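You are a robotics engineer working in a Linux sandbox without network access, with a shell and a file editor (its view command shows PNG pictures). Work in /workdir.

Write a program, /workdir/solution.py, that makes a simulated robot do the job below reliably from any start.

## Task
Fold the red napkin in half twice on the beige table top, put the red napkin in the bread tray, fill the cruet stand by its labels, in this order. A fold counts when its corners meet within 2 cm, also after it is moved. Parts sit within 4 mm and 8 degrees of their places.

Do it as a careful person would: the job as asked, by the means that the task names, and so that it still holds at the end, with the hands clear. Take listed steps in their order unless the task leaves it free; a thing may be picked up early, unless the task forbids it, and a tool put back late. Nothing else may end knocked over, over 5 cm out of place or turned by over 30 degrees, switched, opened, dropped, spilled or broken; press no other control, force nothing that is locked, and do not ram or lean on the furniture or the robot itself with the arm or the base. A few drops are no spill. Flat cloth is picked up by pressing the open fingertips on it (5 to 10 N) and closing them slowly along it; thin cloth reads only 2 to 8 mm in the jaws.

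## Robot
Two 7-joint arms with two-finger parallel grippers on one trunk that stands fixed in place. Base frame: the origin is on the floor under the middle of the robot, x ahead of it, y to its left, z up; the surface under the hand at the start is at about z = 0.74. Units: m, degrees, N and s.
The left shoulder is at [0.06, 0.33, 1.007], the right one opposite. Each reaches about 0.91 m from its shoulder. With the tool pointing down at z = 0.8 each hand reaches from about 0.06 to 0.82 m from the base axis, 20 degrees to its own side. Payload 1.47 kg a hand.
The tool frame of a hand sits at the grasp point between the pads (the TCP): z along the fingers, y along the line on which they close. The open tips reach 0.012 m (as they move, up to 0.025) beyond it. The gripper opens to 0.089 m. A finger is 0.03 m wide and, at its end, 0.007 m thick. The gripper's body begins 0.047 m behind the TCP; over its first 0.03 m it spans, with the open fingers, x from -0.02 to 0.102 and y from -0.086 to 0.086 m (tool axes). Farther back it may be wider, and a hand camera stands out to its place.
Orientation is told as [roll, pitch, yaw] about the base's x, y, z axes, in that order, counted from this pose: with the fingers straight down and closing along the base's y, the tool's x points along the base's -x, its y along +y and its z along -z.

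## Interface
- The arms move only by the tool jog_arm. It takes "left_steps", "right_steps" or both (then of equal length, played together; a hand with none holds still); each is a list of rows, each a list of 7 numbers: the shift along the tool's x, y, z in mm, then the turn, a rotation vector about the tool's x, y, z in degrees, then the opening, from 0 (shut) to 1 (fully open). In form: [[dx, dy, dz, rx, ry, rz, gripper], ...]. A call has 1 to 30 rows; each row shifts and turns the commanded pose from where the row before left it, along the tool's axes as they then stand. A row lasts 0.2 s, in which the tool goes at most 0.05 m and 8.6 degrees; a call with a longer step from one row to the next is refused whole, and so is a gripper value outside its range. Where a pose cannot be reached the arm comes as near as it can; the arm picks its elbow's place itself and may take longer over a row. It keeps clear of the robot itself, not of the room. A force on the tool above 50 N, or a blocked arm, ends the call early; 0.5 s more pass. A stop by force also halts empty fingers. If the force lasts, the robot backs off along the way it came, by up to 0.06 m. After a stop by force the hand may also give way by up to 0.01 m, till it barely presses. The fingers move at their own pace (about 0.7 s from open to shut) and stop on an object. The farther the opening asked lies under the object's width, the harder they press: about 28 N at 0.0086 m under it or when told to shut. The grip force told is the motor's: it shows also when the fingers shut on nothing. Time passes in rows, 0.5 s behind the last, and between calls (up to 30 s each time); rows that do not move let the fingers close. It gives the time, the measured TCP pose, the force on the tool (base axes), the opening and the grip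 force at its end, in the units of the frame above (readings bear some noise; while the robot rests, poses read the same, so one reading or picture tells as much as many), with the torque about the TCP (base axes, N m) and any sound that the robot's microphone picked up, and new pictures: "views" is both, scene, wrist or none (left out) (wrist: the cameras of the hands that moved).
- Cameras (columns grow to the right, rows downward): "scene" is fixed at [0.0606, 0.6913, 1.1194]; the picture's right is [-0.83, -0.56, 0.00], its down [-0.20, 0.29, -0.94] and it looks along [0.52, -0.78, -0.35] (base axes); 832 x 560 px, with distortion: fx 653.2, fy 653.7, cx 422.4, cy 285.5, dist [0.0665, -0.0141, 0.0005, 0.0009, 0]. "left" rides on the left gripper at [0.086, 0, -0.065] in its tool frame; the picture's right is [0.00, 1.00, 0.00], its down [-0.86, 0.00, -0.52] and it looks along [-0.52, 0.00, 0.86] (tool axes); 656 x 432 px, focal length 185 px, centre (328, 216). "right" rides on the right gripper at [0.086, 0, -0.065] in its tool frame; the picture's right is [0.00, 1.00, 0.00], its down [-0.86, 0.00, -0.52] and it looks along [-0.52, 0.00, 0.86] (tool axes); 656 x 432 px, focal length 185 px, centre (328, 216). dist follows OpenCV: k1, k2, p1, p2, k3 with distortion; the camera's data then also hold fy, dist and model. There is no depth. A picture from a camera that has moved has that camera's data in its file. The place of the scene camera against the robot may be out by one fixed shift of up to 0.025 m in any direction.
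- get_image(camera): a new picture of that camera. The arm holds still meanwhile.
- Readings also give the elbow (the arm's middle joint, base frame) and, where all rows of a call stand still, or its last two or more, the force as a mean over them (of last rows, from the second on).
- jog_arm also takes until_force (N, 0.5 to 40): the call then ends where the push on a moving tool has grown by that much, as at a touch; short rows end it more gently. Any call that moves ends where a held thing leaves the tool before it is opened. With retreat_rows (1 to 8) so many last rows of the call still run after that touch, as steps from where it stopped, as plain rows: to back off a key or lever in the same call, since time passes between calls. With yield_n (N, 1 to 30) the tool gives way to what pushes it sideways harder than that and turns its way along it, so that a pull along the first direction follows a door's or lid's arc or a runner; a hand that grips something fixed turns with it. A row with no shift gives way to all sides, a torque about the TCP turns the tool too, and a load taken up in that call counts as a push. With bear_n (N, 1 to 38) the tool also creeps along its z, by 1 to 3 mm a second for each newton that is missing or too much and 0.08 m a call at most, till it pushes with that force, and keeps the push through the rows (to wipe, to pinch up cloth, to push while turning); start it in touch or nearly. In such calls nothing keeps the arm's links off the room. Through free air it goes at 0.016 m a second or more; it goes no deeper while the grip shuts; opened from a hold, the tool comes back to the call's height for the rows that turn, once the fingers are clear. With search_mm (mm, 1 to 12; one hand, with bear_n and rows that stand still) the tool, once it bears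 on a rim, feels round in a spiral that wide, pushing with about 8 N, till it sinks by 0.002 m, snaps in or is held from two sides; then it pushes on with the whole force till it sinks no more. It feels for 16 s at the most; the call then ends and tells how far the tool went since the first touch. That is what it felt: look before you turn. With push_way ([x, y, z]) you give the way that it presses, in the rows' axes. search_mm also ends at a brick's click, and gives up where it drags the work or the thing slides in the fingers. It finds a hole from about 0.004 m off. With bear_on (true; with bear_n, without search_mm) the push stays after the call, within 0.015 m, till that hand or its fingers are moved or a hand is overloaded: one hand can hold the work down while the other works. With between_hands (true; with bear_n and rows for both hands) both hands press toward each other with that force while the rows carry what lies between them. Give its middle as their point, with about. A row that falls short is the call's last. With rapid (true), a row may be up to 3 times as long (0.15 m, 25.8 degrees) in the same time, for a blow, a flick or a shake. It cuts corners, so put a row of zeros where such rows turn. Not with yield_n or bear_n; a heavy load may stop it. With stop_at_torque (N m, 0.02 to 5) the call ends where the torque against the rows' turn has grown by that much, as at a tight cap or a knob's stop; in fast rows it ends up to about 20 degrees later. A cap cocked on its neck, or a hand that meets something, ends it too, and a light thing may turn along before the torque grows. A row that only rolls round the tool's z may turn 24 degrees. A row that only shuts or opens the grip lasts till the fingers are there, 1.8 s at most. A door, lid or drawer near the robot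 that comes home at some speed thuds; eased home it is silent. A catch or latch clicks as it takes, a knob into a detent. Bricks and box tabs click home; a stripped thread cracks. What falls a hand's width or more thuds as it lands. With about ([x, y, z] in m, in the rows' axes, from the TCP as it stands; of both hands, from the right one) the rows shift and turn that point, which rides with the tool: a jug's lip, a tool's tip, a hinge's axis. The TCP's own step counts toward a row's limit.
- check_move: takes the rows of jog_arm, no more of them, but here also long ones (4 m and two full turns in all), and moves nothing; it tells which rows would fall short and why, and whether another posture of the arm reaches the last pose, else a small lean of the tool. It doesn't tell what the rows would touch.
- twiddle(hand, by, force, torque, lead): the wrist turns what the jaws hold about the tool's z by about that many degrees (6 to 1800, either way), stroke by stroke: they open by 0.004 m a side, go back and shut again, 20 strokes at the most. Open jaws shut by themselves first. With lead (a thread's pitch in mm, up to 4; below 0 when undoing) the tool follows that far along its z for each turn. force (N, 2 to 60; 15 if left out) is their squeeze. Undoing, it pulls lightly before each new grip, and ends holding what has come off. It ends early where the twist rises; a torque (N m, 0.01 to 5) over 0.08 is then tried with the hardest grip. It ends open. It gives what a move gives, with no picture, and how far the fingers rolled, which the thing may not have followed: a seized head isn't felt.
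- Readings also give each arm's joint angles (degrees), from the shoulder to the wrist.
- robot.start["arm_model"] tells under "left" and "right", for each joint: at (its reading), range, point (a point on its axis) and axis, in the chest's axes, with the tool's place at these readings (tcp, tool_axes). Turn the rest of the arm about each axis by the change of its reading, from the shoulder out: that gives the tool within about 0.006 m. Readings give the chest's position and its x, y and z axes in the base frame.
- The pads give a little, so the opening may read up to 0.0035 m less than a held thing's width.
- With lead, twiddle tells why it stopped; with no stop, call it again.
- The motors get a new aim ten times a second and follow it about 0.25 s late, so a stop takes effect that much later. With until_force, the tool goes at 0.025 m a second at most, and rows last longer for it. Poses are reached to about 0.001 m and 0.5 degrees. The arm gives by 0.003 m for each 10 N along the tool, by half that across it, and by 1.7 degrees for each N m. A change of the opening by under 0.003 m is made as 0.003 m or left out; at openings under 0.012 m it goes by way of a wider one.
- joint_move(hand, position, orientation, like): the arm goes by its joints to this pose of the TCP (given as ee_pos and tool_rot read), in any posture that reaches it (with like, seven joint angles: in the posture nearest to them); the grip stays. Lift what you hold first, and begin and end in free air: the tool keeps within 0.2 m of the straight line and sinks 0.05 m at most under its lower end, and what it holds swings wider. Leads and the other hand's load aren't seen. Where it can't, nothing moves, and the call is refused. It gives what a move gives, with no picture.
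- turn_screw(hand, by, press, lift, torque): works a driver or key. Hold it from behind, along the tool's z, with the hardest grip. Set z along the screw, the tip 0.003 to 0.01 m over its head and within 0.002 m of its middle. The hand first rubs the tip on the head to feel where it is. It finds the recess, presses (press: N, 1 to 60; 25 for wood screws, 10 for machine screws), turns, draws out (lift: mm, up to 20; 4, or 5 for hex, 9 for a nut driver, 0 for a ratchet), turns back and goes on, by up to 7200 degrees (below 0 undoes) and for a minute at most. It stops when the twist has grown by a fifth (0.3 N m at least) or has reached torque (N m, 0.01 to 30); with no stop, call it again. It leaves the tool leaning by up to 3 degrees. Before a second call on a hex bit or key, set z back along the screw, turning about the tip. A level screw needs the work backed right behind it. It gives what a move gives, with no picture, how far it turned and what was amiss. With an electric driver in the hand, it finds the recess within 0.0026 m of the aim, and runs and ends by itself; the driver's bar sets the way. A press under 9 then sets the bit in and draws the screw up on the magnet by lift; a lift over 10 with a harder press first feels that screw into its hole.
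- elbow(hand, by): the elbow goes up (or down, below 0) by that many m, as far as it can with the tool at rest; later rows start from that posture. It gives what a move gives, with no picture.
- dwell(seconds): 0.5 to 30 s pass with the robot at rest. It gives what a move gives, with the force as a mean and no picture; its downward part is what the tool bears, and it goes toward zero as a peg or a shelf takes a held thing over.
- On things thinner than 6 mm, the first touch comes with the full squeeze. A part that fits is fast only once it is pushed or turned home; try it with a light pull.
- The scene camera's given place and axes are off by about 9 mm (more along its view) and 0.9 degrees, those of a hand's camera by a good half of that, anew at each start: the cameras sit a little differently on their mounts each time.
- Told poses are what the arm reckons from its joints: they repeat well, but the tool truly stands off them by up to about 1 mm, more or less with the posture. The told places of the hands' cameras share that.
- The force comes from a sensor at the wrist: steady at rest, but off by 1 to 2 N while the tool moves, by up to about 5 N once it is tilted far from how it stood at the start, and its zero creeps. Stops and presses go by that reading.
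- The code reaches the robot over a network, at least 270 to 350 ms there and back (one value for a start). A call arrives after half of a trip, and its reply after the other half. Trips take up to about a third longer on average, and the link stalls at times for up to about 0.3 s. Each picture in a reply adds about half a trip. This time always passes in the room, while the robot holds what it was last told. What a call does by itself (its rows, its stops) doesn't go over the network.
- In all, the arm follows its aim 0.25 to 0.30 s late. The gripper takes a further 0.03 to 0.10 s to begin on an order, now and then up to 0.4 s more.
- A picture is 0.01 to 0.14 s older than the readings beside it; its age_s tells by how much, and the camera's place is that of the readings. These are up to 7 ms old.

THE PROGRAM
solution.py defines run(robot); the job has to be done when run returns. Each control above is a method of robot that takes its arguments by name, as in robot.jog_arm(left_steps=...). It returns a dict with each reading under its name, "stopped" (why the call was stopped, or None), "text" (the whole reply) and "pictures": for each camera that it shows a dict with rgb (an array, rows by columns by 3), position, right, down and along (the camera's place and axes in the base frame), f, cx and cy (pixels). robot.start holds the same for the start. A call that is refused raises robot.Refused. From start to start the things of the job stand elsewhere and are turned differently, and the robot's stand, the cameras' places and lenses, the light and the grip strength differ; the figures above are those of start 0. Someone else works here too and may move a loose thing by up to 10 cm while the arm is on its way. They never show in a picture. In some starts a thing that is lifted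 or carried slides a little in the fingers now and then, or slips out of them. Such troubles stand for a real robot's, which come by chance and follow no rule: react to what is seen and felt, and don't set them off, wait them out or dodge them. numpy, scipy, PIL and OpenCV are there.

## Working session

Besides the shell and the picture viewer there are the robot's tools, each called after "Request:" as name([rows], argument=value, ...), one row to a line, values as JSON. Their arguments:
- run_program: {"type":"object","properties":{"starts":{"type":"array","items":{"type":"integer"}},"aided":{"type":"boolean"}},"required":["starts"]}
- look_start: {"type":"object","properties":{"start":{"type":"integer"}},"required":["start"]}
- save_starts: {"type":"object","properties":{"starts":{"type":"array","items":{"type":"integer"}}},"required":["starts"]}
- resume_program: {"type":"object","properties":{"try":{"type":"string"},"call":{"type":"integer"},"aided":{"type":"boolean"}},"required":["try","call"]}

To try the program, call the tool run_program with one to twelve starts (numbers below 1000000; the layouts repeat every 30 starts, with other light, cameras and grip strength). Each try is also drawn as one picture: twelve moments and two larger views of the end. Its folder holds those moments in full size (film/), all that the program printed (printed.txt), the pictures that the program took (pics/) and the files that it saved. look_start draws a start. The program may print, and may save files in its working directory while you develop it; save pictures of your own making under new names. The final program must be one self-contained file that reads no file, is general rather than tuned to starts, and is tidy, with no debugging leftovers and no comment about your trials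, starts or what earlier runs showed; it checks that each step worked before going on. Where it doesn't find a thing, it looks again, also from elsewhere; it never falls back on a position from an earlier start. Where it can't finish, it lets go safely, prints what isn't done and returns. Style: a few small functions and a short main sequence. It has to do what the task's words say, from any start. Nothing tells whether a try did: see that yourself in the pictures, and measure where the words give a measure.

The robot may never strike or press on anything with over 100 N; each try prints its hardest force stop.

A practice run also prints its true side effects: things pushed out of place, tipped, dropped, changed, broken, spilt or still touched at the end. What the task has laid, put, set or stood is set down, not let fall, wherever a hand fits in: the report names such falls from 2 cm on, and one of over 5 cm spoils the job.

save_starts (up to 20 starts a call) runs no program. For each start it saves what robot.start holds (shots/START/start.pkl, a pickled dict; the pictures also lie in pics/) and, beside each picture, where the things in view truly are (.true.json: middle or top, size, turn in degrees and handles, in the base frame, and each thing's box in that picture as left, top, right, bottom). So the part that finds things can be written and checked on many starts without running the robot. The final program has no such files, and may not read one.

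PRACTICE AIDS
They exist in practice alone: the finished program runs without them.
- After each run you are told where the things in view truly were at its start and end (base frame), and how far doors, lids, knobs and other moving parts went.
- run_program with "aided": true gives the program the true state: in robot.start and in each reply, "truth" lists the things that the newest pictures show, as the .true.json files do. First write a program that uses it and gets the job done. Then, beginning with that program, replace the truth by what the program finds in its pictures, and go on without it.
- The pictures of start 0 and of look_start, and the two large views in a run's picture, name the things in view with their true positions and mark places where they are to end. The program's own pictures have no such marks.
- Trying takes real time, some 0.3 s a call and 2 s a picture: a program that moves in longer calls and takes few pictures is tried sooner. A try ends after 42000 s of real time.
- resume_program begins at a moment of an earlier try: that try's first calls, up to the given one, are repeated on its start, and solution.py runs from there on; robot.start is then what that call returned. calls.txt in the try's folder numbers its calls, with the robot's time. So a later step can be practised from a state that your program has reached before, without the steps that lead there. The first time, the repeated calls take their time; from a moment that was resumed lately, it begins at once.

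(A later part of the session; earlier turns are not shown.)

```bash
cd /workdir; cat src/f_cloth.py
```

```text
# ---------------------------------------------------------------- handling cloth
# A hold is (offset, spin, lean): a hand's place, spin and lean along the line that the hands share.

PINCH_WIDTH, PINCH_Z = 0.04, 0.767
STILL, LEFT_SHOULDER, CHANCE = vec(0, 0), vec(0.06, 0.33), np.random.default_rng(0)


def hold_poses(rig, holds, place, z, line):
    return {hand: rig.arms[hand].in_reach(vec(place + offset * heading(line), z, line + spin, lean * heading(line)))
            for hand, (offset, spin, lean) in holds.items()}


def widened(holds, by):
    return {hand: (offset + by / 2 * np.sign(offset), spin, lean) for hand, (offset, spin, lean) in holds.items()}


def hand_spin(arm, at, axis, turn, goal):
    """A spin along this axis that leaves the wrist room to turn on by turn on its way to goal."""
    outward = bearing(np.array([at, goal]) - arm.shoulder[:2])
    spins = wrap(axis + vec(0, 180), outward[0])
    strain = np.maximum(np.abs(spins - outward[0]), np.abs(spins + turn - outward[1]))
    return spins[(np.maximum(strain, 160) - arm.sign * np.sin(np.radians(spins + turn))).argmin()]


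def room_to_pinch(scene, pose, stroke=STILL):
    """Whether both fingertips would rest on the table there, not too near the robot and clear of all else."""
    on_table = abs(tool_axes(pose)[2, 1]) < 0.08 and pose[0] > scene.table[0] - 0.36 and pose[1] < scene.table[1] + 0.345
    if not on_table or pose[0] < 0.24 or norm(pose[:2] - LEFT_SHOULDER) < 0.243:
        return False
    places = pose[:3] + np.array([vec(STILL, -0.005), vec(stroke, -0.005)])
    return room_for(*hand_balls(places, tool_axes(pose), PINCH_WIDTH), scene.obstacles()).min() > 0.003


def hands_apart(poses):
    (left, radii), (right, _) = (hand_balls(pose[:3], tool_axes(pose), PINCH_WIDTH) for pose in poses.values())
    return (norm(left[:, None] - right) - radii[:, None] - radii).min() > 0.02


def touch_down(rig, poses, opening):
    """Bring the fingertips from above to just over the table; rises again if something is in the way."""
    stopped = rig.move({hand: [dict(to=pose + (0, 0, 0.08, 0, 0, 0), opening=opening), dict(to=pose, rows=3)]
                        for hand, pose in poses.items()}, step=0.048)
    if stopped:
        rig.move({hand: dict(by=(0, 0, 0.06)) for hand in poses})
    return not stopped


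def pinch(rig, poses, outward=STILL, force=7, layers=None):
    """Pinch up the cloth at each hand's pose and lift it a little; lets go again unless all hands hold some.

    At an edge that faces outward the inner finger stands still, so that the rest of the cloth stays put.
    Where several layers have to be caught, layers gives the hand and the least and most that its jaws then read.
    """
    if not touch_down(rig, poses, PINCH_WIDTH):
        return False
    for _ in range(3):
        if (gap := max(map(rig.width, poses))) > 0.015:
            rig.opening.update(dict.fromkeys(poses, gap))
            shut = dict(opening=0, by=vec(outward * (0.003 - gap / 2), 0), rows=gap / (0.004 if outward.any() else 0.007))
            rig.move({hand: [dict(rows=5), shut] for hand in poses}, bear_n=force)
    rig.move({hand: dict(by=(0, 0, 0.02)) for hand in poses})
    peek(rig, 'pinched', *(layers[:1] if layers else []))
    if holds_cloth(rig, poses) and (layers is None or layers[1] < rig.width(layers[0]) < layers[2]):
        return True
    rig.move({hand: dict(z=pose[2] + 0.004) for hand, pose in poses.items()})
    let_go(rig, poses, outward, PINCH_WIDTH + 0.005)
    return False


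def holds_cloth(rig, hands):
    return all(0.0006 < rig.width(hand) < 0.02 for hand in hands)


def let_go(rig, hands, way=None, opening=PINCH_WIDTH):
    """Open the fingers and rise. Given a way, one finger holds the cloth down and the other strokes it flat that way."""
    if way is None:
        rig.move({hand: dict(opening=opening, rows=3) for hand in hands})
    else:
        stroke = dict(opening=opening, by=vec(way * (opening / 2 - 0.002), -1.3 * opening ** 2), rows=opening / 0.006)
        rig.move({hand: [dict(rows=5), stroke] for hand in hands}, bear_n=7)
    rig.move({hand: dict(by=(0, 0, 0.07), rows=3) for hand in hands})


def graze(rig, hand, pose, shift):
    """Draw the top layer along with the shut fingertips, which stay at the pose's height, just off the table."""
    rig.move({hand: [dict(to=pose, by=(0, 0, 0.035), opening=0.004), dict(rows=1), dict(to=pose, by=(0, 0, 0.008))]})
    rig.move({hand: [dict(to=pose, rows=2), dict(rows=2)]})
    log('  GRAZE', hand, 'dz', round(1000 * (rig.pose(hand)[2] - pose[2]), 1), 'F', rig.reading[hand + '_wrist_force'], pose.round(3))
    rig.move({hand: [dict(by=vec(shift, 0), rows=norm(shift) / 0.006), dict(rows=2), dict(by=(0, 0, 0.04), rows=2)]})


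def draw_taut(rig, holds, line, longest):
    """Part the hands until the hanging cloth is taut between them; returns the holds for that width."""
    def span():
        return norm(rig.pose("left")[:2] - rig.pose("right")[:2])

    rig.move({"right": dict(by=vec((span() - longest) * heading(line), 0))}, until_force=2.5, step=0.002)
    log('  taut', round(2 * holds["left"][0], 4), round(span(), 4), round(longest, 4))
    return widened(holds, span() - 0.003 - 2 * holds["left"][0])


def carry(rig, holds, stops):
    """Take the held cloth through (place, height, line, rows) stops."""
    poses = [(hold_poses(rig, holds, place, z, line), rows) for place, z, line, rows in stops]
    return rig.move({hand: [dict(to=pose[hand], rows=rows) for pose, rows in poses] for hand in holds}, step=0.048)


def hoist(rig, holds, lines, place, z):
    """Lift the held cloth clear and bring it to hang over a place, turning it from one line to the other."""
    here = np.mean([rig.pose(hand)[:2] for hand in holds], 0)
    carry(rig, holds, [(here + share * (place - here), z - 0.1 * (1 - share) * (z > 1), np.interp(share, (0, 1), lines), 3)
                       for share in (0.1, 0.6, 1, 1)])
    peek(rig, 'hang', 'scene')


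def lay(rig, holds, lines, end, side, length):
    """Lift cloth that will hang by this length and lay it down as far as end.

    The hands move to the right of their line, or with side -1 to its left.
    """
    way, touch, line = side * heading(lines[1] - 90), TABLE_Z + 0.002 + length, lines[1]
    start, low = end - (length - 0.01) * way, PINCH_Z + 0.002
    hoist(rig, holds, lines, start - 0.03 * way, touch + 0.03)
    carry(rig, holds, [(start + 0.02 * way, touch - 0.012, line, 3), (end - 0.015 * way, low + 0.016, line, length / 0.026),
                       (end, low, line, 2)])
    peek(rig, 'laid')


# ---------------------------------------------------------------- spreading the napkin

def hem_spots(napkin, first, last, way, depth=0.021):
    """Choices of (place, outward) for pinching near both ends of a straight stretch of outline, and the way inward."""
    along = unit(napkin.at(last) - napkin.at(first))
    inward = depth * way * left_of(along)
    return [[(napkin.at(end + side * way * slide) + inward, -side * along) for slide in (7, 14, 21, 28)]
            for end, side in ((first, 1), (last, -1))], inward


def lifting_pairs(napkin, free_side, turn):
    """Pairs of places that may be neighbouring corners, as (merit, choices, inward or None).

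    What hung lowest, towards free_side, is the surest; with turn, the right edge comes first.
    """
    angles, free = napkin.angles(12), free_side * (napkin.outline - napkin.outline.mean(0))[:, 0]
    for pair in map(list, itertools.combinations(napkin.tips(), 2)):
        tips = napkin.outline[pair]
        outward = [unit(napkin.at(tip) - (napkin.at(tip - 12) + napkin.at(tip + 12)) / 2) for tip in pair]
        merit = (np.interp(norm(tips[0] - tips[1]), (0, SIDE, 0.34, 0.5), (0, 0.48, 0.48, 0)) + 2 * free[pair].max()
                 - 0.0015 * np.maximum(angles[pair] - 90, 0).sum())
        yield (merit - (napkin.area > 0.7),
               [[(tip - depth * out, out) for depth in (0.019, 0.03, 0.045)] for tip, out in zip(tips, outward)], None)
    for tip, way in itertools.product(napkin.tips(), (-1, 1) if free_side else ()):
        count = napkin.straight_run(tip, way)
        pair = [tip, min((tip + way * np.arange(max(count - 20, 0), count + 1)) % len(angles), key=lambda i: angles[i])]
        length, blunt = norm(napkin.at(pair[0]) - napkin.at(pair[1])), np.minimum(np.abs(angles[pair] - 90), 60)
        if length > 0.17:
            yield (0.3 + 1.5 * length + np.sort(free[pair]) @ (0.3, 2) - blunt @ (0.002, 0.001), *hem_spots(napkin, *pair, way))
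    if napkin.area > 0.85:
        ends, flaws = norm(napkin.corners()[:, None] - napkin.outline).argmin(1), napkin.flaws()
        for side, liking in enumerate((0.03 if turn else -0.007, 0.008 * free_side, -0.1, -0.008 * free_side)):
            yield 2 + liking - flaws[side], *hem_spots(napkin, *ends[[side, side - 3]], 1)


def plan_pinches(rig, scene, choices):
    """Poses for both hands at the first free choices, the line between them, and the holds along it."""
    spots = [next(((at, out) for at, out in end if room_to_pinch(scene, vec(at, PINCH_Z, bearing(out), 0, 0))), None)
             for end in choices]
    if None in spots:
        return None
    spots.sort(key=lambda spot: -spot[0] @ (0.2, 1))
    across = spots[0][0] - spots[1][0]
    line, poses, holds = wrap(bearing(across), 90), {}, {}
    for (hand, arm), (at, out) in zip(rig.arms.items(), spots):
        turn, offset = wrap(90 * arm.sign - bearing(out), 90 - line), arm.sign * (norm(across) / 2 + 0.003)
        spin = hand_spin(arm, at, bearing(out), turn, scene.spread + (-0.15, offset))
        poses[hand], holds[hand] = arm.in_reach(vec(at, PINCH_Z, spin, 0, 0)), (offset, spin + turn - 90, 0)
    if all(room_to_pinch(scene, pose) for pose in poses.values()) and hands_apart(poses):
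        if hands_apart(hold_poses(rig, holds, scene.spread, 1, 90)):
            return poses, line, holds
    return None


def lay_out(rig, scene, holds, line, free_side):
    """Lay the napkin, held by a hem, flat with its free edge far from the robot (1) or near it (-1)."""
    lay(rig, holds, (line, 90), scene.spread - (0.124 * free_side, 0), -free_side, SIDE - 0.02)
    let_go(rig, holds, vec(-free_side, 0))
    return free_side


def shake_out(rig, scene, poses, line, holds, inward):
    """Lift the napkin by two places, let it hang and lay it out; returns the side of its free edge."""
    log('pair', inward is not None, False, poses['left'].round(2), poses['right'].round(2))
    if not pinch(rig, poses, STILL if inward is None else -unit(inward)):
        return None
    if inward is not None:
        return lay_out(rig, scene, holds, line, np.sign(heading(line - 90) @ inward))
    middle = scene.spread
    carry(rig, widened(holds, 0.04), [(middle + (0, 0.04), 1.0, 90, 1)])
    rig.move({"right": dict(to=vec(middle[0], rig.pose("left")[1] - 0.37))}, until_force=2.5)
    span = min(rig.pose("left")[1] - rig.pose("right")[1] - 0.01, 0.3)
    lay(rig, widened(holds, span - 2 * holds["left"][0]), (90, 90), middle - (0.11, 0), -1, 0.25)
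    let_go(rig, holds)
    return 1


def draw_out(rig, scene, pose, length=0.24):
    """Lift the napkin with the left hand alone, to hang by about this length, and lay it in the open."""
    rig.rest("right")
    if pinch(rig, {"left": pose}):
        lay(rig, {"left": (0, pose[3] - 90, 0)}, (90, 90), scene.spread + (-0.07, 0.03), -1, length)
        let_go(rig, ["left"])
    gather(rig, scene.spread)
    return 1


def fetch(rig, scene, napkin):
    """Draw out a napkin that two hands cannot get at."""
    log('pair F F')
    spots = napkin.outline[::5] + 0.025 * left_of(unit(np.roll(napkin.outline, -3, 0) - np.roll(napkin.outline, 3, 0)))[::5]
    for spot, spin in itertools.product(sorted(spots, key=lambda spot: norm(spot - scene.spread + (0.1, -0.1))), (0, 45, -45, 90)):
        if room_to_pinch(scene, vec(spot, PINCH_Z, spin, 0, 0)):
            if room_to_pinch(scene, pose := rig.arms["left"].in_reach(vec(spot, PINCH_Z, spin, 0, 0))):
                return draw_out(rig, scene, pose)
    raise Failed("the napkin cannot be reached")


def smooth(rig, scene, napkin):
    """Stroke crumpled corners flat, outwards; tells whether there were any."""
    square, stroked = napkin.square(), False
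    for corner, missing in zip(square, napkin.missing()):
        out = unit(corner - square.mean(0))
        hand, start = HANDS[int(out[1] < 0)], corner - max(0.06, 2 * missing + 0.02) * out
        arm = rig.arms[hand]
        pose = arm.in_reach(vec(start, PINCH_Z, wrap(bearing(out) + 90, bearing(start - arm.shoulder[:2]), 180), 0, 0))
        if 0.008 < missing < 0.04 and room_to_pinch(scene, pose, 0.055 * out):
            log('SMOOTH', hand, round(missing, 3), pose.round(2))
            if touch_down(rig, {hand: pose}, 0.004):
                let_go(rig, [hand], out, 0.075)
            rig.move({hand: dict(to=lookouts(rig, scene.spread)[hand], opening=OPEN)})
            stroked = True
    return stroked


def spread(rig, scene, facing):
    """Work the napkin open until it lies flat. If it is folded, facing is the way that its top layer's free edge faces."""
    free_side, best, flawed = 0, 0, 0
    for k in range(ROUNDS):
        released = np.array([rig.pose(hand)[:2] for hand in HANDS])
        napkin = look(rig, scene, str(k))
        if napkin.area > 0.85 and not napkin.is_flat() and smooth(rig, scene, napkin):
            napkin = look(rig, scene, str(k) + 's')
        if napkin.is_flat():
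            return napkin
        stuck, best = napkin.area < min(best + 0.03, 0.8), max(best, napkin.area)
        flawed += napkin.area > 0.85

        def liking(pair):
            again = all(norm(released - choices[0][0]).min() < 0.045 for choices in pair[1])
            return pair[0] + 0.08 * stuck * CHANCE.normal() - 0.3 * (again and napkin.area < 0.8)

        pairs = sorted(lifting_pairs(napkin, free_side, flawed % 3 == 0), key=liking, reverse=True)
        if facing is not None:
            ends = [(napkin.outline @ (facing + side * left_of(facing))).argmax() for side in (-1, 1)]
            pairs, facing = [(0, *hem_spots(napkin, *ends, 1, 0.04))] + pairs, None
        plan = next(((*plan, inward) for _, choices, inward in pairs if (plan := plan_pinches(rig, scene, choices))), None)
        free_side = (shake_out(rig, scene, *plan) if plan else fetch(rig, scene, napkin)) or free_side
    raise Failed("the napkin does not lie flat")


# ---------------------------------------------------------------- folding the napkin

FOLD_LINE, SECOND_FOLD_AT = 25, (-0.245, 0.155)
FLAP, HEM_MARGINS = 0.036, {"left": 0.006, "right": 0.007}
LANDING = [(0.19, 0.14, 2), (0.14, 0.125, 2), (0.085, 0.085, 3), (0.015, 0.02, 5), (0, 0.006, 2)]


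def hem_place(table, way):
    """Where the middle of the hems is to lie, facing this way, for the doubled napkin to be on the table and in reach."""
    return table + ((-0.194, min(0.27, 0.343 - table[1])) if way[1] > 0 else (-0.139, 0.12))


def edge_holds(rig, ends, depth, goal_line, inset=0.014, leans=(0, 0)):
    """Poses, line and holds for the hands near both ends of an edge (given anticlockwise), this deep inside it."""
    left, right = sorted(ends, key=lambda end: -end @ (0.2, 1))
    line, holds = wrap(bearing(left - right), 90), {}
    for (hand, arm), end, lean in zip(rig.arms.items(), (left, right), leans):
        spin = hand_spin(arm, end, line, goal_line - line, end)
        holds[hand] = (arm.sign * (norm(left - right) / 2 - inset), spin - line, lean)
    place = ends.mean(0) + depth * left_of(unit(ends[1] - ends[0]))
    return hold_poses(rig, holds, place, PINCH_Z, line), line, holds


def free_corners(rig, place, way):
    """The two corners that lie ahead of the hands, each as its own hand sees it."""
    found = []
    for hand in HANDS:
        napkin = Napkin([rig.look(hand)], place)
        sideways = unit(rig.pose(hand)[:2] - place)
        found.append(napkin.corner(way + sideways, (napkin.outline - place) @ way > 0.045))
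    return np.array(found)


def line_up(rig, holds, place, line, side):
    """Lower the held hem by steps, following the hem under it as that shifts; returns the place and line it ends at.

    The upper hem is to end a little short of the lower one, so that a finger can later catch both.
    """
    for height in (0.02, 0.01):
        carry(rig, holds, [(place, PINCH_Z + height, line, 5)])
        way, rig.robot.tag = side * heading(line - 90), f'laid{height}'
        left, right = (overhang(rig.look(hand), place + (offset - 0.015 * np.sign(offset)) * heading(line)
                                + (FLAP + HEM_MARGINS[hand]) * way, way) for hand, (offset, _, _) in holds.items())
        log('  overhang', round(left, 4), round(right, 4), place, round(line, 2)); nap('lineup')
        place, line = place + (left + right) / 2 * way, line - side * np.degrees((left - right) / SIDE)
    carry(rig, holds, [(place, PINCH_Z + 0.004, line, 3)])
    return place, line


def first_fold(rig, scene, napkin):
    """Lift the napkin by a hem, lay its lower half down, and set the held corners on the free ones.

    Returns the way that the hems then face, or None if the napkin is still unfolded.
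    """
    for ends in napkin.corners()[[[3, 0], [1, 2], [0, 1]]]:
        poses, line, holds = edge_holds(rig, ends, 0.024, FOLD_LINE)
        if all(room_to_pinch(scene, pose) for pose in poses.values()):
            break
    outward = -left_of(unit(ends[1] - ends[0]))
    log('pair', True, False, poses['left'].round(2), poses['right'].round(2))
    if not pinch(rig, poses, outward):
        return None
    side = np.sign(heading(line - 90) @ outward)
    way = side * heading(FOLD_LINE - 90)
    hem = hem_place(scene.table, way)
    for _ in range(2):
        hoist(rig, holds, (line, FOLD_LINE), hem + 0.025 * way, PINCH_Z + SIDE)
        holds, line = draw_taut(rig, holds, FOLD_LINE, SIDE - 0.005), FOLD_LINE
        carry(rig, holds, [(hem - back * way, PINCH_Z + height, line, rows) for back, height, rows in
                           ((-0.01, 0.289, 2), (0.06, 0.267, 3), (0.2, 0.141, 7), (0.195, 0.108, 2), (0.14, 0.085, 4))])
        rig.robot.tag = 'half'
        targets = free_corners(rig, hem - 0.14 * way, way)
        log('targets', targets.round(3).tolist(), 'span', round(norm(targets[0] - targets[1]), 3), (targets - hem) @ way); nap('half')
        if holds_cloth(rig, holds) and -0.012 < norm(targets[0] - targets[1]) - SIDE < 0.02 and np.ptp(targets @ way) < 0.025:
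            break
    else:
        lay_out(rig, scene, holds, line, -side)
        return None
    line = wrap(bearing(targets[0] - targets[1]), FOLD_LINE)
    place = targets.mean(0) - (0.008 if way[1] > 0 else 0.0045) * heading(line) - (FLAP + 0.005) * side * heading(line - 90)
    place, line = line_up(rig, holds, place, line, side)
    peek(rig, 'laid', *holds)
    way = side * heading(line - 90)
    let_go(rig, holds, way)
    peek(rig, 'unironed', 'left')
    if touch_down(rig, hold_poses(rig, widened(holds, -0.022), place - 0.004 * way, PINCH_Z + 0.002, line), 0.004):
        let_go(rig, holds, way, 0.052)
    return way


def middle_line(napkin, hem_way):
    """Both ends of the line that halves the doubled napkin, square to its hem; the end at the hem comes last."""
    along, middle = heading(wrap(bearing(hem_way) + 90, 0, 180)), napkin.outline.mean(0)
    near, far = (napkin.crossings(middle + end * along, hem_way)[1] for end in (-0.11, 0.11))
    along = unit(far - near)
    hem_way = left_of(along) * np.sign(left_of(along) @ hem_way)
    hem = (napkin.outline - near)[(napkin.outline - near) @ hem_way > -0.04] @ along
    return napkin.crossings(near + ((hem.min() + hem.max()) / 2 + 0.006) * along, hem_way)


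def pinch_middle(rig, scene, hem_way, slack):
    """Pinch up both layers of the doubled napkin along their middle; returns the holds and their line.

    Returns None if the corners of the first fold do not meet, or if the lower layer is not caught.
    """
    hem_hand = HANDS[int(hem_way[1] < 0)]
    leans, skew = ((-13, 8), 0.002) if hem_hand == "left" else ((-3, 13), -0.0035)
    for _ in range(2):
        napkin = look(rig, scene, 'F1')
        if not 0.43 < napkin.area < 0.58:
            return None
        ends = middle_line(napkin, hem_way)
        hem_way = unit(ends[1] - ends[0])
        poses, line, holds = edge_holds(rig, ends, 0, bearing(hem_way) % 180, 0.019, leans)
        rig.move({hand: [dict(to=pose, by=(0, 0, 0.08)), dict(by=(0, 0, -0.04))] for hand, pose in poses.items()})
        rig.robot.tag = 'hover'
        view = rig.look(hem_hand)
        gaps = hem_gaps(view, ends.mean(0), hem_way); log('HEMGAPS', gaps); nap('hover')
        if (gaps > slack * vec(0.016, 0.012)).any():
            return None
        ends[1] += np.clip(overhang(view, ends[1], hem_way), -0.008, 0.008) * hem_way
        poses, line, holds = edge_holds(rig, ends + np.outer((-skew, skew), heading(line - 90)), 0, line, 0.019, leans)
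        log('MID', hem_hand, ends.round(4).tolist(), {h: p.round(4).tolist() for h, p in poses.items()})
        if pinch(rig, poses, STILL, 10, (hem_hand, 0.0021 / slack, 0.005)):
            return holds, line
    return None


def second_fold(rig, scene, holds, line):
    """Lift the doubled napkin, held along its middle, so that its halves hang together, and lay them down.

    Returns the place of the fold and the way that the open end faces.
    """
    along, end = heading(line - 90), scene.table + SECOND_FOLD_AT
    rig.move({hand: dict(by=(0, 0, 0.025)) for hand in holds}); peek(rig, 'mid', *holds)
    hoist(rig, holds, (line, line), end + 0.21 * along, PINCH_Z + 0.17)
    carry(rig, holds, [(end + ahead * along, PINCH_Z + height, line, rows) for ahead, height, rows in LANDING])
    peek(rig, 'layA', 'left')
    let_go(rig, holds, opening=0.03)
    return end, along


def inspect(rig, scene, middle, ways, z=TABLE_Z + 0.003):
    """Look closely with the left hand at the folded napkin's open corner; returns the napkin and its corners' gap."""
    for height in (0.82, 0.85, 0.89):
        pose = rig.arms["left"].in_reach(vec(middle + (0.015, 0.1) @ ways, height, bearing(ways[0]), 0, 0))
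        if room_for(*hand_balls(pose[:3], tool_axes(pose), OPEN), scene.obstacles()) > 0.008:
            break
    rig.move({"left": [dict(to=pose, z=0.9, opening=OPEN), dict(to=pose)]})
    rig.robot.tag = 'inspect'
    view = rig.look("left")
    rig.move({"left": dict(z=0.9)})
    napkin = Napkin([view], middle, z)
    gap = corner_gap(view, napkin, ways, z); log('GAP', round(gap, 4)); nap('inspect')
    return napkin, gap if 0.22 < napkin.area < 0.34 else SIDE / 2


# ---------------------------------------------------------------- putting the napkin in the tray

def slide(rig, start, end, turn):
    """Press on the napkin's middle, and slide and turn it on the table."""
    arm = rig.arms["left"]
    spin = bearing(start - arm.shoulder[:2]) + 45 - turn / 2
    if touch_down(rig, {"left": arm.in_reach(vec(start, PINCH_Z - 0.002, spin, 0, 0))}, 0.08):
        rig.move({"left": [dict(rows=5), dict(by=vec(end - start, 0), spin=spin + turn)]}, step=0.015, bear_n=6)
        rig.move({"left": dict(by=(0, 0, 0.07), rows=3)})


def put_in_tray(rig, scene, napkin, open_way):
    """Draw the folded napkin by its second fold over the tray's rim, so that its corners stay on each other."""
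    way, corners = heading(scene.tray[2] - 90), napkin.corners()
    facing = max(left_of(unit(corners - np.roll(corners, -1, 0))), key=lambda out: -out @ open_way)
    slide(rig, corners.mean(0), scene.tray[:2] - 0.25 * way, wrap(bearing(way) - bearing(facing)))
    holds = {"left": (0, 0, 0)}
    for depth, least in VAR['tray']:
        rig.move({"left": dict(to=vec(scene.tray[:2] - 0.2 * way, 0.98, 0, 0, 0), opening=OPEN)})
        rig.robot.tag = 'slid'
        views = [rig.look("left")]
        napkin = Napkin(views, scene.tray[:2] - 0.25 * way); nap('slid')
        tray, fit = find_tray(views, scene.tray, (0.02, 0.02, 9))
        log('tray', scene.tray, tray, fit, 'DEPTH', depth)
        if fit > 0.4:
            scene.tray = tray
        ends = np.array([napkin.corner(way + side * left_of(way)) for side in (-1, 1)])
        line = bearing(ends[1] - ends[0])
        grip = max(napkin.crossings(ends.mean(0), way), key=lambda end: end @ way) - depth * way
        if pinch(rig, hold_poses(rig, holds, grip, PINCH_Z + 0.003, line), heading(line - 90), 10, ("left", least, 0.02)):
            break
    else:
        return False
    middle, line, high = scene.tray[:2], scene.tray[2], PINCH_Z + 0.08
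    carry(rig, holds, [(middle - 0.15 * way, high, line, 5), (middle - 0.06 * way, high, line, 6)])
    peek(rig, 'over', 'scene')
    carry(rig, holds, [(middle + 0.02 * way, PINCH_Z + 0.04, line, 6), (middle + 0.07 * way, PINCH_Z + 0.02, line, 4),
                       (middle + 0.07 * way, PINCH_Z + 0.01, line, 2)])
    peek(rig, 'laid', *holds)
    let_go(rig, holds, opening=0.03)
    return True
```

```bash
cd /workdir; cat src/g_main.py src/dev.py; cat w/x7.py
```

```text
# ---------------------------------------------------------------- the job

CORNER_GAP, PATIENCE = 0.016, 1500


def slack(rig):
    """By what factor the checks on a fold are eased: a little as time goes on, and wholly once patience runs out."""
    return np.interp(rig.reading["time"], (0.5 * PATIENCE, PATIENCE, PATIENCE + 1), (1, 1.3, 20))


def fold_twice(rig, scene, facing):
    """Fold the napkin, and open it again, until its corners meet; returns it and the ways that its open sides face."""
    while rig.reading["time"] < 1.5 * PATIENCE:
        facing = hem_way = first_fold(rig, scene, spread(rig, scene, facing))
        if hem_way is not None and (held := pinch_middle(rig, scene, hem_way, slack(rig))):
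            fold, facing = second_fold(rig, scene, *held)
            ways = np.array([facing, left_of(facing) * np.sign(left_of(facing) @ hem_way)])
            rig.move({hand: dict(z=0.95) for hand in HANDS})
            rig.rest("right")
            napkin, gap = inspect(rig, scene, fold + SIDE / 4 * facing, ways)
            if gap < CORNER_GAP * slack(rig):
                return napkin, ways
            gather(rig, scene.spread)
    raise Failed("the napkin's corners do not meet")


def fold_into_tray(rig, scene):
    """Fold the napkin and lay it in the tray; it is taken out and folded anew if its corners part on the way."""
    facing = None
    gather(rig, scene.spread)
    while True:
        napkin, ways = fold_twice(rig, scene, facing)
        laid = put_in_tray(rig, scene, napkin, ways[0])
        ways = ways @ turned((scene.tray[2] + 90 - bearing(ways[0])) * UP)[:2, :2].T
        facing = None if laid else ways[0]
        if not laid:
            gather(rig, scene.spread)
        elif (gap := inspect(rig, scene, scene.tray[:2], ways, TABLE_Z + 0.008)[1]) < CORNER_GAP * slack(rig) + 0.003:
            return gap
        else:
            take_out(rig, scene, ways)


def take_out(rig, scene, ways):
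    """Lift the napkin out of the tray by its top layer, so that it falls open."""
    pose = vec(scene.tray[:2] + 0.04 * ways.sum(0), PINCH_Z + 0.012, scene.tray[2], 0, 0)
    draw_out(rig, scene, rig.arms["left"].in_reach(pose), 0.33)


def stand_clear(rig):
    """Set down whatever the hands hold, open them and raise them."""
    for hand in HANDS:
        if rig.opening[hand] == 0:
            rig.move({hand: dict(z=PINCH_Z + 0.005)}, until_force=3)
        if rig.pose(hand)[2] < 1 or rig.opening[hand] == 0:
            rig.move({hand: [dict(opening=max(LOOSE, rig.width(hand)), rows=4), dict(z=1.0)]})


def run(robot):
    rig, left = Rig(robot), ["fold the napkin and put it in the tray", "fill the cruet stand"]
    try:
        find_bearings(rig)
        gap = fold_into_tray(rig, make_room(rig, survey(rig)))
        if gap > 0.02:
            print(f"Not done well: the napkin's corners seem to lie {100 * gap:.1f} cm apart.")
        left.pop(0)
        rig.move({"left": dict(z=1.0)})
        fill_stand(rig)
    except (Failed, robot.Refused) as reason:
        print(f"Not done: {'; '.join(left)} ({reason}).")
    stand_clear(rig)


# ================================================================ DEV
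import os, re, pickle, time, traceback
np.set_printoptions(precision=3, suppress=True, linewidth=170)
START = int(re.findall(r'start(\d+)', os.getcwd())[-1]) if 'start' in os.getcwd() else -1
TRUTH = {}
_log = open('log.txt', 'a') if START >= 0 else None
_t0 = time.time()
def log(*a):
    if _log: _log.write(' '.join(map(str, a)) + '\n'); _log.flush()
class Spy:
    def __init__(s, robot):
        s.r = robot; s.start = robot.start; s.Refused = robot.Refused; s.n = 0; s.calls = 0; s.last = robot.start; s.tag = ''; s.take(robot.start); s.rig = None
    def take(s, o):
        tr = o.get('truth')
        if tr:
            for t in (tr['things'] if isinstance(tr, dict) else tr): TRUTH[t['name']] = t
        if 'left_ee_pos' in o: s.last = o
    def __getattr__(s, name):
        def f(**kw):
            s.calls += 1
            try: o = getattr(s.r, name)(**kw)
            except s.Refused as e:
                log('REFUSED', name, str(e)[:200]); raise
            s.take(o)
            if o.get('stopped'): log(f'  #{s.calls} t{o.get("time")} STOP', o['stopped'][:90])
            if name != 'get_image':
                m = re.findall(r'(?:sound|heard|thud|click)[^\n]*', o.get('text', ''))
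                if m: log(f'  #{s.calls} SOUND', m)
            for h, p in (o.get('pictures') or {}).items():
                pickle.dump(dict(pic=p, truth=dict(TRUTH), last={k: v for k, v in s.last.items() if k not in ('pictures', 'arm_model')},
                                 shift=s.rig.mounts.get(h) if s.rig else None), open(f'shot_{s.calls:03d}_{h}_{s.tag}.pkl', 'wb'))
            return o
        return f
def say(rig, hand, tag=''):
    o = rig.reading
    log(f"#{rig.robot.calls} t{o['time']} wall{time.time()-_t0:.0f} {tag} {hand}", rig.pose(hand), 'q', rig.joints(hand).round(), 'F', o[hand + '_wrist_force'], 'w', o[hand + '_grip_width'])
def devrig(robot):
    spy = Spy(robot); rig = Rig(spy); spy.rig = rig; return rig
def nap(tag=''):
    n = TRUTH.get('red napkin')
    if n:
        c = np.array(n['own_corners']); d = np.sort([norm(a - b) for a, b in itertools.combinations(c, 2)])
        log('  NAP', tag, n['own_corners'], 'top', n['top_z'], 'mm', (1000 * d).round().astype(int))
def peek(rig, tag, *cams):
    rig.robot.tag = tag
    for c in cams: rig.picture(c)
    for h in HANDS: say(rig, h, tag)
    if cams: nap(tag)
ROUNDS = 20
TRY = int(re.findall(r'runs/(\d+)', os.getcwd())[-1]) if 'runs' in os.getcwd() else 0
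NM = dict(salt='salt cellar', pepper='pepper pot', oil='oil cruet', vinegar='vinegar cruet', herbs='herb shaker')
def err(n, p):
    t = TRUTH.get(NM.get(n, 'cruet stand'))
    return f"err {((vec(p)[:2] - t['centre'][:2]) * 1000).round(1)} tilt {t['tilt']} z {t['foot_top_z']}" if t else ''
def compare(sc):
    if TRUTH: log('  cmp', ' '.join(f"{n}:{1000 * norm(sc.cruets[n][:2] - TRUTH[NM[n]]['centre'][:2]):.0f}" if n in sc.cruets else n + ':MISSING' for n in NM if NM[n] in TRUTH), [n for n in NM if TRUTH.get(NM[n], {}).get('tilt', 0) > 10])
def look(rig, scene, tag):
    rig.robot.tag = 'look' + tag; n = look_at_napkin(rig, scene.spread)
    log('ROUND', tag, 'call', rig.robot.calls, 'area', round(n.area, 3), side_lengths(n.corners()), n.missing(), 't', rig.reading['time'], 'wall', round(time.time() - _t0)); nap()
    if time.time() - _t0 > WALL and tag[0] != 'F': raise Failed('wall cap')
    return n
VAR = dict(iron=0, opening=.04, strict=1); WALL = 1e9
LAB=[0,1,2,3]; CNT=dict(n=0,f=0,t=0); CAP=6000
def truth(): return np.array(TRUTH['red napkin']['own_corners'])[LAB]
def spread_mm(): c=truth(); return 1000*norm(c[:,None]-c).max()
def timecap():
    if time.time()-_t0>CAP: raise Failed('wall cap')
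_fc=free_corners
def free_corners(rig,place,way):
    r=_fc(rig,place,way); c=np.array(TRUTH['red napkin']['own_corners']); o=np.argsort(c[:,2]); T,B=(sorted(p,key=lambda i:c[i,0]) for p in (o[2:],o[:2]))
    LAB[:]=[T[1],B[1],B[0],T[0]]; return r
def state(tag,ways,*more): log('ST',tag,round(spread_mm()),repr((truth()@np.block([[ways.T,np.zeros((2,1))],[0,0,1]])*1000).round().tolist()),*more)
def touch(rig,at,z,tag):
    pose=rig.arms['left'].in_reach(vec(at,z+FINGERTIP+.004,rig.pose('left')[3],0,0))
    rig.move({'left':[dict(to=pose,by=(0,0,.04),opening=.004),dict(to=pose)]}); rig.move({'left':dict(rows=9)},bear_n=2.5)
    log('TOUCH',tag,round(1000*(rig.pose('left')[2]-pose[2]+.004),1),rig.reading['left_wrist_force']); rig.move({'left':dict(by=(0,0,.05))})
def fix_hem(rig,hem):
    along=heading(wrap(bearing(hem)+90,0,180)); ways=np.array([along,hem])
    for hand,t,b,e in (('left',0,1,1),('right',3,2,-1)):
        for _ in range(2):
            rig.robot.tag='hem'; rig.picture(hand); c=truth()[:,:2]; d=c[b]-c[t]-.004*hem
            if not .008<norm(d)<.09: break
            state('hem0',ways); h=(1.5,2.5,.5)[(START+CNT['f'])%3]; CNT['f']+=1; d=unit(d)*min(norm(d),.045)
            graze(rig,hand,rig.arms[hand].in_reach(vec(c[t]-.018*hem-.02*e*along,TABLE_Z+h/1000+FINGERTIP,rig.pose(hand)[3],0,0)),d)
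            rig.picture(hand); state('hem1',ways,'G',h,(ways@d*1000).round().tolist(),t)
def close_look(rig,sc,ways,tag):
    middle=truth()[1:3,:2].mean(0)-.078*ways.sum(0)
    for height in (.82,.85,.89):
        pose=rig.arms['left'].in_reach(vec(middle+(.015,.1)@ways,height,bearing(ways[0]),0,0))
        if room_for(*hand_balls(pose[:3],tool_axes(pose),.03),sc.obstacles())>.008: break
    far=norm(rig.pose('left')[:2]-pose[:2])>.11
    rig.move({'left':[dict(to=pose,z=max(pose[2],.87),opening=.004)]*int(far)+[dict(to=pose,opening=.004)]})
    rig.robot.tag='close'+tag; rig.picture('left')
def pin_poses(rig,top,D,way,h,floor):
    arm=rig.arms['left']; spin=wrap(bearing(way)+90,bearing(top-arm.shoulder[:2])+45,180); out=[]
    for g in np.linspace(D+.005,.014,max(1,int((D-.009)/.0045))+1):
        p=vec(0,0,0,spin,-np.degrees(np.arcsin(h/(g+.007)))*way); R=tool_axes(p)
        p[:3]=vec(top+D*way,floor)-R@vec(0,np.sign(R[:2,1]@way)*(g/2+.007),FINGERTIP-1.3*g*g); out.append((p,g))
    return out
KINDS=[('G',4.5),('P',4),('G',3),('G',6),('P',2.5),('G',1.5),('P',5.5)]
def nudges(rig,sc,ways,floor,tag,most,least=1):
    close_look(rig,sc,ways,tag); state(tag,ways)
    for i in range(most):
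        timecap(); c=truth()[:,:2]@ways.T; low=c[1:]
        goal=vec(low[:,0].max()-.007,(low[:,1].max()+low[:,1].min())/2); d=goal-c[0]
        if spread_mm()>95 or (norm(d)<.008 and i>=least): break
        if norm(d)<.008: d=vec(-.012,0)
        d=unit(d)*min(norm(d),.035); kind,h=KINDS[(START+CNT['n'])%7]; CNT['n']+=1; D=low[:,0].max()-c[0,0]
        if kind=='P':
            ps=pin_poses(rig,(c[0]-(0,.02))@ways,min(D,.045),ways[0],h/1000,floor) if D>.0135 else None
            if ps and rig.arms['left'].inverse(np.array([p for p,g in ps]),0)[1].all() and min(room_for(*hand_balls(p[:3],tool_axes(p),g),sc.obstacles()[:0]+[o for o in sc.obstacles() if norm(o[0][:2]-sc.tray[:2])>.01]) for p,g in ps)>.008:
                p,g=ps[0]; rig.move({'left':[dict(to=p,by=(0,0,.045),opening=g),dict(to=p,by=(0,0,.004),rows=2)]})
                rig.move({'left':[dict(rows=6)]+[dict(by=q[:3]-o[:3],spin=q[3],lean=q[4:],opening=g) for (o,_),(q,g) in zip(ps,ps[1:])]+[dict(rows=2)]},bear_n=4)
                log('  PIN dz',round(1000*(rig.pose('left')[2]-ps[-1][0][2]),1),rig.reading['left_wrist_force'],rig.reading['left_moment'],rig.width('left'))
                rig.move({'left':dict(by=(0,0,.045),rows=2)}); d=vec(ps[0][1]-.014,0)
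            else: kind='G'
        if kind=='G':
            graze(rig,'left',rig.arms['left'].in_reach(vec((c[0]-(.022,.02))@ways,floor+h/1000+FINGERTIP,bearing(ways[0]),0,0)),d@ways)
        close_look(rig,sc,ways,tag); state('nudged',ways,kind,h,(d*1000).round().tolist(),tag)
GRIPS=[('along',.04,.011),('across',.04,-.002),('along',.03,.011),('along',.04,.006)]
def grip_fold(rig,sc,middle,way,grip,floor):
    global PINCH_WIDTH
    kind,width,depth=grip; holds={'left':(0,90*(kind=='along'),0)}
    for _ in range(2):
        rig.move({'left':dict(to=rig.arms['left'].in_reach(vec(middle+.05*way,.96,sc.tray[2]+holds['left'][1],0,0)),opening=OPEN)})
        rig.robot.tag='slid'; napkin=Napkin([rig.look('left')],middle,floor+.003)
        ends=np.array([napkin.corner(way+side*left_of(way)) for side in (-1,1)]); line=bearing(ends[1]-ends[0])
        at=max(napkin.crossings(ends.mean(0),way),key=lambda e:e@way)-depth*way
        PINCH_WIDTH=width
        ok=pinch(rig,hold_poses(rig,holds,at,PINCH_Z+.003+floor-TABLE_Z,line),heading(line-90)*(kind!='along'),10,('left',0,.02)); PINCH_WIDTH=.04
        if ok: return holds
        depth+=.006
    raise Failed('no grip')
def release(rig,holds,grip):
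    if grip[0]=='along' and CNT['t']%3: let_go(rig,holds,STILL,grip[1])
    else: let_go(rig,holds,opening=.03)
def into_tray(rig,sc,ways):
    way=heading(sc.tray[2]-90); middle=sc.tray[:2]; line=sc.tray[2]; grip=GRIPS[(START+CNT['t'])%4]; CNT['t']+=1
    holds=grip_fold(rig,sc,middle-.25*way,way,grip,TABLE_Z); state('gripped',ways,grip,rig.width('left'))
    high=PINCH_Z+(.07 if grip[0]=='along' else .08)
    carry(rig,holds,[(middle-.15*way,high,line,5),(middle-.06*way,high,line,6)]); peek(rig,'over','scene'); state('over',ways)
    carry(rig,holds,[(middle+.02*way,PINCH_Z+.04,line,6),(middle+.072*way,PINCH_Z+.02,line,4),(middle+.072*way,PINCH_Z+.01,line,2)])
    peek(rig,'laid','left'); state('laid',ways,'stroke',bool(CNT['t']%3)); release(rig,holds,grip)
def out_of_tray(rig,sc,ways):
    way=heading(sc.tray[2]-90); line=sc.tray[2]; end=sc.tray[:2]-.18*way; grip=GRIPS[0]
    holds=grip_fold(rig,sc,sc.tray[:2],way,grip,TABLE_Z+.004); state('grippedT',ways,grip,rig.width('left'))
    carry(rig,holds,[(sc.tray[:2]-.02*way,PINCH_Z+.15,line,6),(sc.tray[:2]-.08*way,PINCH_Z+.22,line,3),(end-.21*way,PINCH_Z+.19,line,8),(end-.21*way,PINCH_Z+.17,line,3)])
    peek(rig,'hang','scene'); state('hang',ways)
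    carry(rig,holds,[(end-a*way,PINCH_Z+h,line,r) for a,h,r in LANDING]); peek(rig,'laid','left'); state('laidout',ways); release(rig,holds,grip)
def cycle(rig,sc,facing):
    hem=first_fold(rig,sc,spread(rig,sc,facing))
    if hem is None: return None
    fix_hem(rig,hem)
    held=pinch_middle(rig,sc,hem,1.9)
    if not held: return hem
    fold,op=second_fold(rig,sc,*held); ways=np.array([op,left_of(op)*np.sign(left_of(op)@hem)])
    rig.move({h:dict(z=.9) for h in HANDS}); rig.rest('right')
    nudges(rig,sc,ways,TABLE_Z,'F2',3)
    if spread_mm()>70: gather(rig,sc.spread); return op
    touch(rig,fold+.2*op,TABLE_Z,'table')
    rig.move({'left':dict(to=vec(fold+.03*op,.97,0,0,0),opening=OPEN)}); rig.robot.tag='top'; views=[rig.look('left')]; corners=Napkin(views,fold+.08*op).corners()
    tray,fit=find_tray(views,sc.tray,(.02,.02,9)); log('tray',sc.tray,tray,fit)
    if fit>.4: sc.tray=tray
    way=heading(sc.tray[2]-90); facing=max(left_of(unit(corners-np.roll(corners,-1,0))),key=lambda out:-out@op)
    slide(rig,corners.mean(0),sc.tray[:2]-.25*way,wrap(bearing(way)-bearing(facing)))
    ways=ways@turned((sc.tray[2]+90-bearing(ways[0]))*UP)[:2,:2].T; rig.picture('left'); state('slid',ways)
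    while True:
        timecap(); into_tray(rig,sc,ways); nudges(rig,sc,ways,TABLE_Z+.004,'tray',4)
        if CNT['t']==1: touch(rig,sc.tray[:2]-.03*ways.sum(0),TABLE_Z+.004,'traycloth')
        if spread_mm()>80: take_out(rig,sc,ways); return None
        out_of_tray(rig,sc,ways); nudges(rig,sc,ways,TABLE_Z,'out',3)
        if spread_mm()>80: gather(rig,sc.spread); return ways[0]
def run(robot):
    global WALL
    rig=devrig(robot); spy=rig.robot; WALL=CAP-1200
    try:
        spy.tag='cal'; find_bearings(rig)
        sc=make_room(rig,survey(rig)); log('ROOM t',rig.reading['time']); gather(rig,sc.spread); facing=None
        for j in range(9): facing=cycle(rig,sc,facing)
    except Exception: log(traceback.format_exc())
```

```bash
cd /workdir; cat src/d_napkin.py
```

```text
# ---------------------------------------------------------------- seeing the napkin

SIDE = 0.32


def spread_place(table):
    """Where the napkin is spread: on the table's near left quarter, and nearer its edge if the table is far off."""
    return table + (np.interp(table[0], (0.66, 0.71), (-0.175, -0.198)), 0.17)


def redness(view):
    return view.tones @ np.float32([1, -2, 1])


def cloth_box(views, table):
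    """A list with the box round the napkin, if it is in sight."""
    try:
        centre, size, turn = cv2.minAreaRect(np.float32(Napkin(views, table + (-0.15, 0.05)).outline))
    except Failed:
        return []
    return [box(vec(centre, TABLE_Z), vec(size, 0.12) / 2, turn * UP)]


class Napkin:
    """The napkin's outline where all views agree on it, anticlockwise with a point every 2 mm."""

    def __init__(self, views, middle, z=TABLE_Z + 0.002):
        cells = grid(*[np.arange(-0.3, 0.3, 0.001)] * 2) + middle
        points = np.c_[cells, np.full(len(cells), z)]
        seen = np.array([view.sees(points) for view in views])
        red = np.array([view.sample(redness(view), points) for view in views]) > 0.25
        mask = ((red | ~seen).all(0) & seen.any(0)).reshape(600, 600).astype(np.uint8)
        mask = cv2.morphologyEx(mask, cv2.MORPH_OPEN, np.ones((3, 3)))
        contours = cv2.findContours(mask, cv2.RETR_EXTERNAL, cv2.CHAIN_APPROX_NONE)[0]
        contour = max(contours, key=cv2.contourArea, default=np.zeros((1, 1, 2), np.int32))
        self.area = cv2.contourArea(contour) * 1e-6 / SIDE ** 2
        if self.area < 0.08:
            raise Failed("the napkin is not in sight")
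        line = gaussian_filter1d(cells[0] + 0.001 * contour[:, 0, ::-1], 1.5, axis=0, mode="wrap")
        run = np.r_[0, np.cumsum(norm(np.diff(line, axis=0)))]
        self.outline = np.stack([np.interp(np.arange(0, run[-1], 0.002), run, part) for part in line.T], 1)

    def at(self, index):
        return self.outline[index % len(self.outline)]

    def angles(self, span):
        """The inner angle at every point of the outline, measured over span points each way."""
        ahead, back = (np.roll(self.outline, shift, 0) - self.outline for shift in (-span, span))
        return (bearing(back) - bearing(ahead)) % 360

    def tips(self):
        angles = self.angles(12)
        return np.flatnonzero((angles == minimum_filter1d(angles, 31, mode="wrap")) & (angles < 135))

    def straight_run(self, tip, way):
        """For how many points the outline runs nearly straight on from a tip."""
        points = self.at(tip + way * np.arange(166)) - self.at(tip)
        bulge = np.tril(np.abs(left_of(unit(points)) @ points.T)).max(1)
        return int(np.argmax(np.r_[bulge > 0.004 + 0.03 * norm(points), True])) - 1

    def corner(self, way, among=True):
        """The outermost corner in a direction, where the two edges that lead to it cross."""
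        index = np.where(among, self.outline @ way, -np.inf).argmax()
        lines = [(self.at(index + side * np.arange(4, 11)).mean(0), self.at(index + side * np.arange(11, 18)).mean(0))
                 for side in (-1, 1)]
        normals = np.array([left_of(unit(b - a)) for a, b in lines])
        crossing = np.linalg.lstsq(normals, [n @ a for n, (a, b) in zip(normals, lines)])[0]
        return crossing if norm(crossing - self.at(index)) < 0.008 else self.at(index)

    def corners(self):
        """The four outermost corners, anticlockwise from the near right one."""
        turn = wrap(cv2.minAreaRect(np.float32(1000 * self.outline))[2], 0, 90)
        return np.array([self.corner(way) for way in heading(turn + vec(-135, -45, 45, 135))])

    def crossings(self, point, way):
        """Where a line through the napkin crosses its outline."""
        off, along = np.abs((self.outline - point) @ left_of(way)), (self.outline - self.outline.mean(0)) @ way
        ends = self.outline[[np.where(side * along > 0, off, 1).argmin() for side in (-1, 1)]]
        return point + np.outer((ends - point) @ way, way)

    def square(self):
        """Where the four corners belong, going by the middles of the edges."""
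        corners, normals, levels = self.corners(), [], []
        for a, b in zip(corners, np.roll(corners, -1, 0)):
            ends = self.outline[norm(self.outline - (a + np.outer([0.25, 0.75], b - a))[:, None]).argmin(1)]
            normals.append(left_of(unit(ends[1] - ends[0])))
            levels.append(normals[-1] @ ends[0])
        return np.array([np.linalg.lstsq([normals[i - 1], normals[i]], [levels[i - 1], levels[i]])[0] for i in range(4)])

    def missing(self):
        """How much of each corner is crumpled or tucked away."""
        return norm(self.square()[:, None] - self.outline).min(1)

    def flaws(self):
        """How much the right, far, left and near edges lack, in length and at their corners."""
        missing = self.missing()
        return np.maximum(missing, np.roll(missing, -1)) + np.maximum(0.312 - side_lengths(self.corners()), 0)

    def is_flat(self):
        return self.area > 0.9 and self.flaws().max() < 0.0125


def side_lengths(corners):
    return norm(np.roll(corners, -1, 0) - corners)


def overhang(view, point, way):
    """By how much the cloth on the table reaches beyond a point in this direction, within 2 cm."""
    offsets = grid(np.linspace(-0.015, 0.015, 7), np.linspace(-0.02, 0.02, 81))
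    red = view.sample(redness(view), at_height(point + offsets @ [left_of(way), way], TABLE_Z + 0.002)) > 0.25
    return np.median(np.where(red, offsets[:, 1], -0.02).reshape(7, -1).max(1))


def top_edge(view, corner, along, inward, z=TABLE_Z + 0.003):
    """How far inside a corner the top layer's edge runs, going by the innermost sharp line in the cloth."""
    insets, run = np.arange(-0.006, 0.058, 0.0004), np.arange(0, 0.03, 0.0006)
    offsets = insets[:, None] + np.linspace(-0.2, 0.2, 11)[:, None, None] * run
    points = corner + (0.016 + run[:, None]) * along + offsets[..., None] * inward
    shade = view.sample(np.log(view.rgb[..., 0] + 20), at_height(points, z)).mean(-1)
    sharp = np.abs(gaussian_filter1d(shade, 1.6) - gaussian_filter1d(shade, 3.2)).max(0)
    return max(insets[(sharp == maximum_filter1d(sharp, 11)) & (sharp > 0.01) & (insets < 0.053)], default=0)


def hem_gaps(view, middle, hem_way):
    """By how much the upper hem of the doubled napkin falls short of the lower one, at its near and its far end."""
    napkin, along = Napkin([view], middle), heading(wrap(bearing(hem_way) + 90, 0, 180))
    return vec([top_edge(view, napkin.corner(hem_way + 0.5 * end), -end, -hem_way) for end in (-along, along)])


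def corner_gap(view, napkin, ways, z):
    """How far apart the corners lie that show where the folded napkin's two open sides, facing these ways, meet."""
    tips = napkin.outline[(napkin.outline @ (ways + 0.35 * ways[::-1]).T).argmax(0)]
    outer = (tips @ ways.T).max(0) @ ways
    top = outer - sum(top_edge(view, outer, -along, -out, z) * out for out, along in (ways, ways[::-1]))
    corners = np.vstack([tips, top])
    log('  corners', ((corners - outer) @ ways.T * 1000).round().tolist(), 'size', np.ptp(napkin.outline @ ways.T, axis=0), round(napkin.area, 3))
    return norm(corners[:, None] - corners).max()


def lookouts(rig, middle):
    return {hand: arm.in_reach(vec(middle + (0, 0.1 * arm.sign), 1.03, 90 * arm.sign, 0, 0)) for hand, arm in rig.arms.items()}


def gather(rig, middle):
    """Bring both hands, from wherever they are, over the napkin's place."""
    rig.travel_both(lookouts(rig, middle))


def look_at_napkin(rig, middle):
    """See the napkin from above with both hands; an elbow that has wandered is set square again."""
    poses = lookouts(rig, middle)
    rig.move({hand: dict(to=pose, opening=OPEN) for hand, pose in poses.items()})
    for hand in HANDS:
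        if abs(rig.joints(hand)[2]) > 35:
            log('  ELBOW', hand, rig.joints(hand).round())
            rig.travel(hand, poses[hand])
    return Napkin([rig.look(hand) for hand in HANDS], middle)
```

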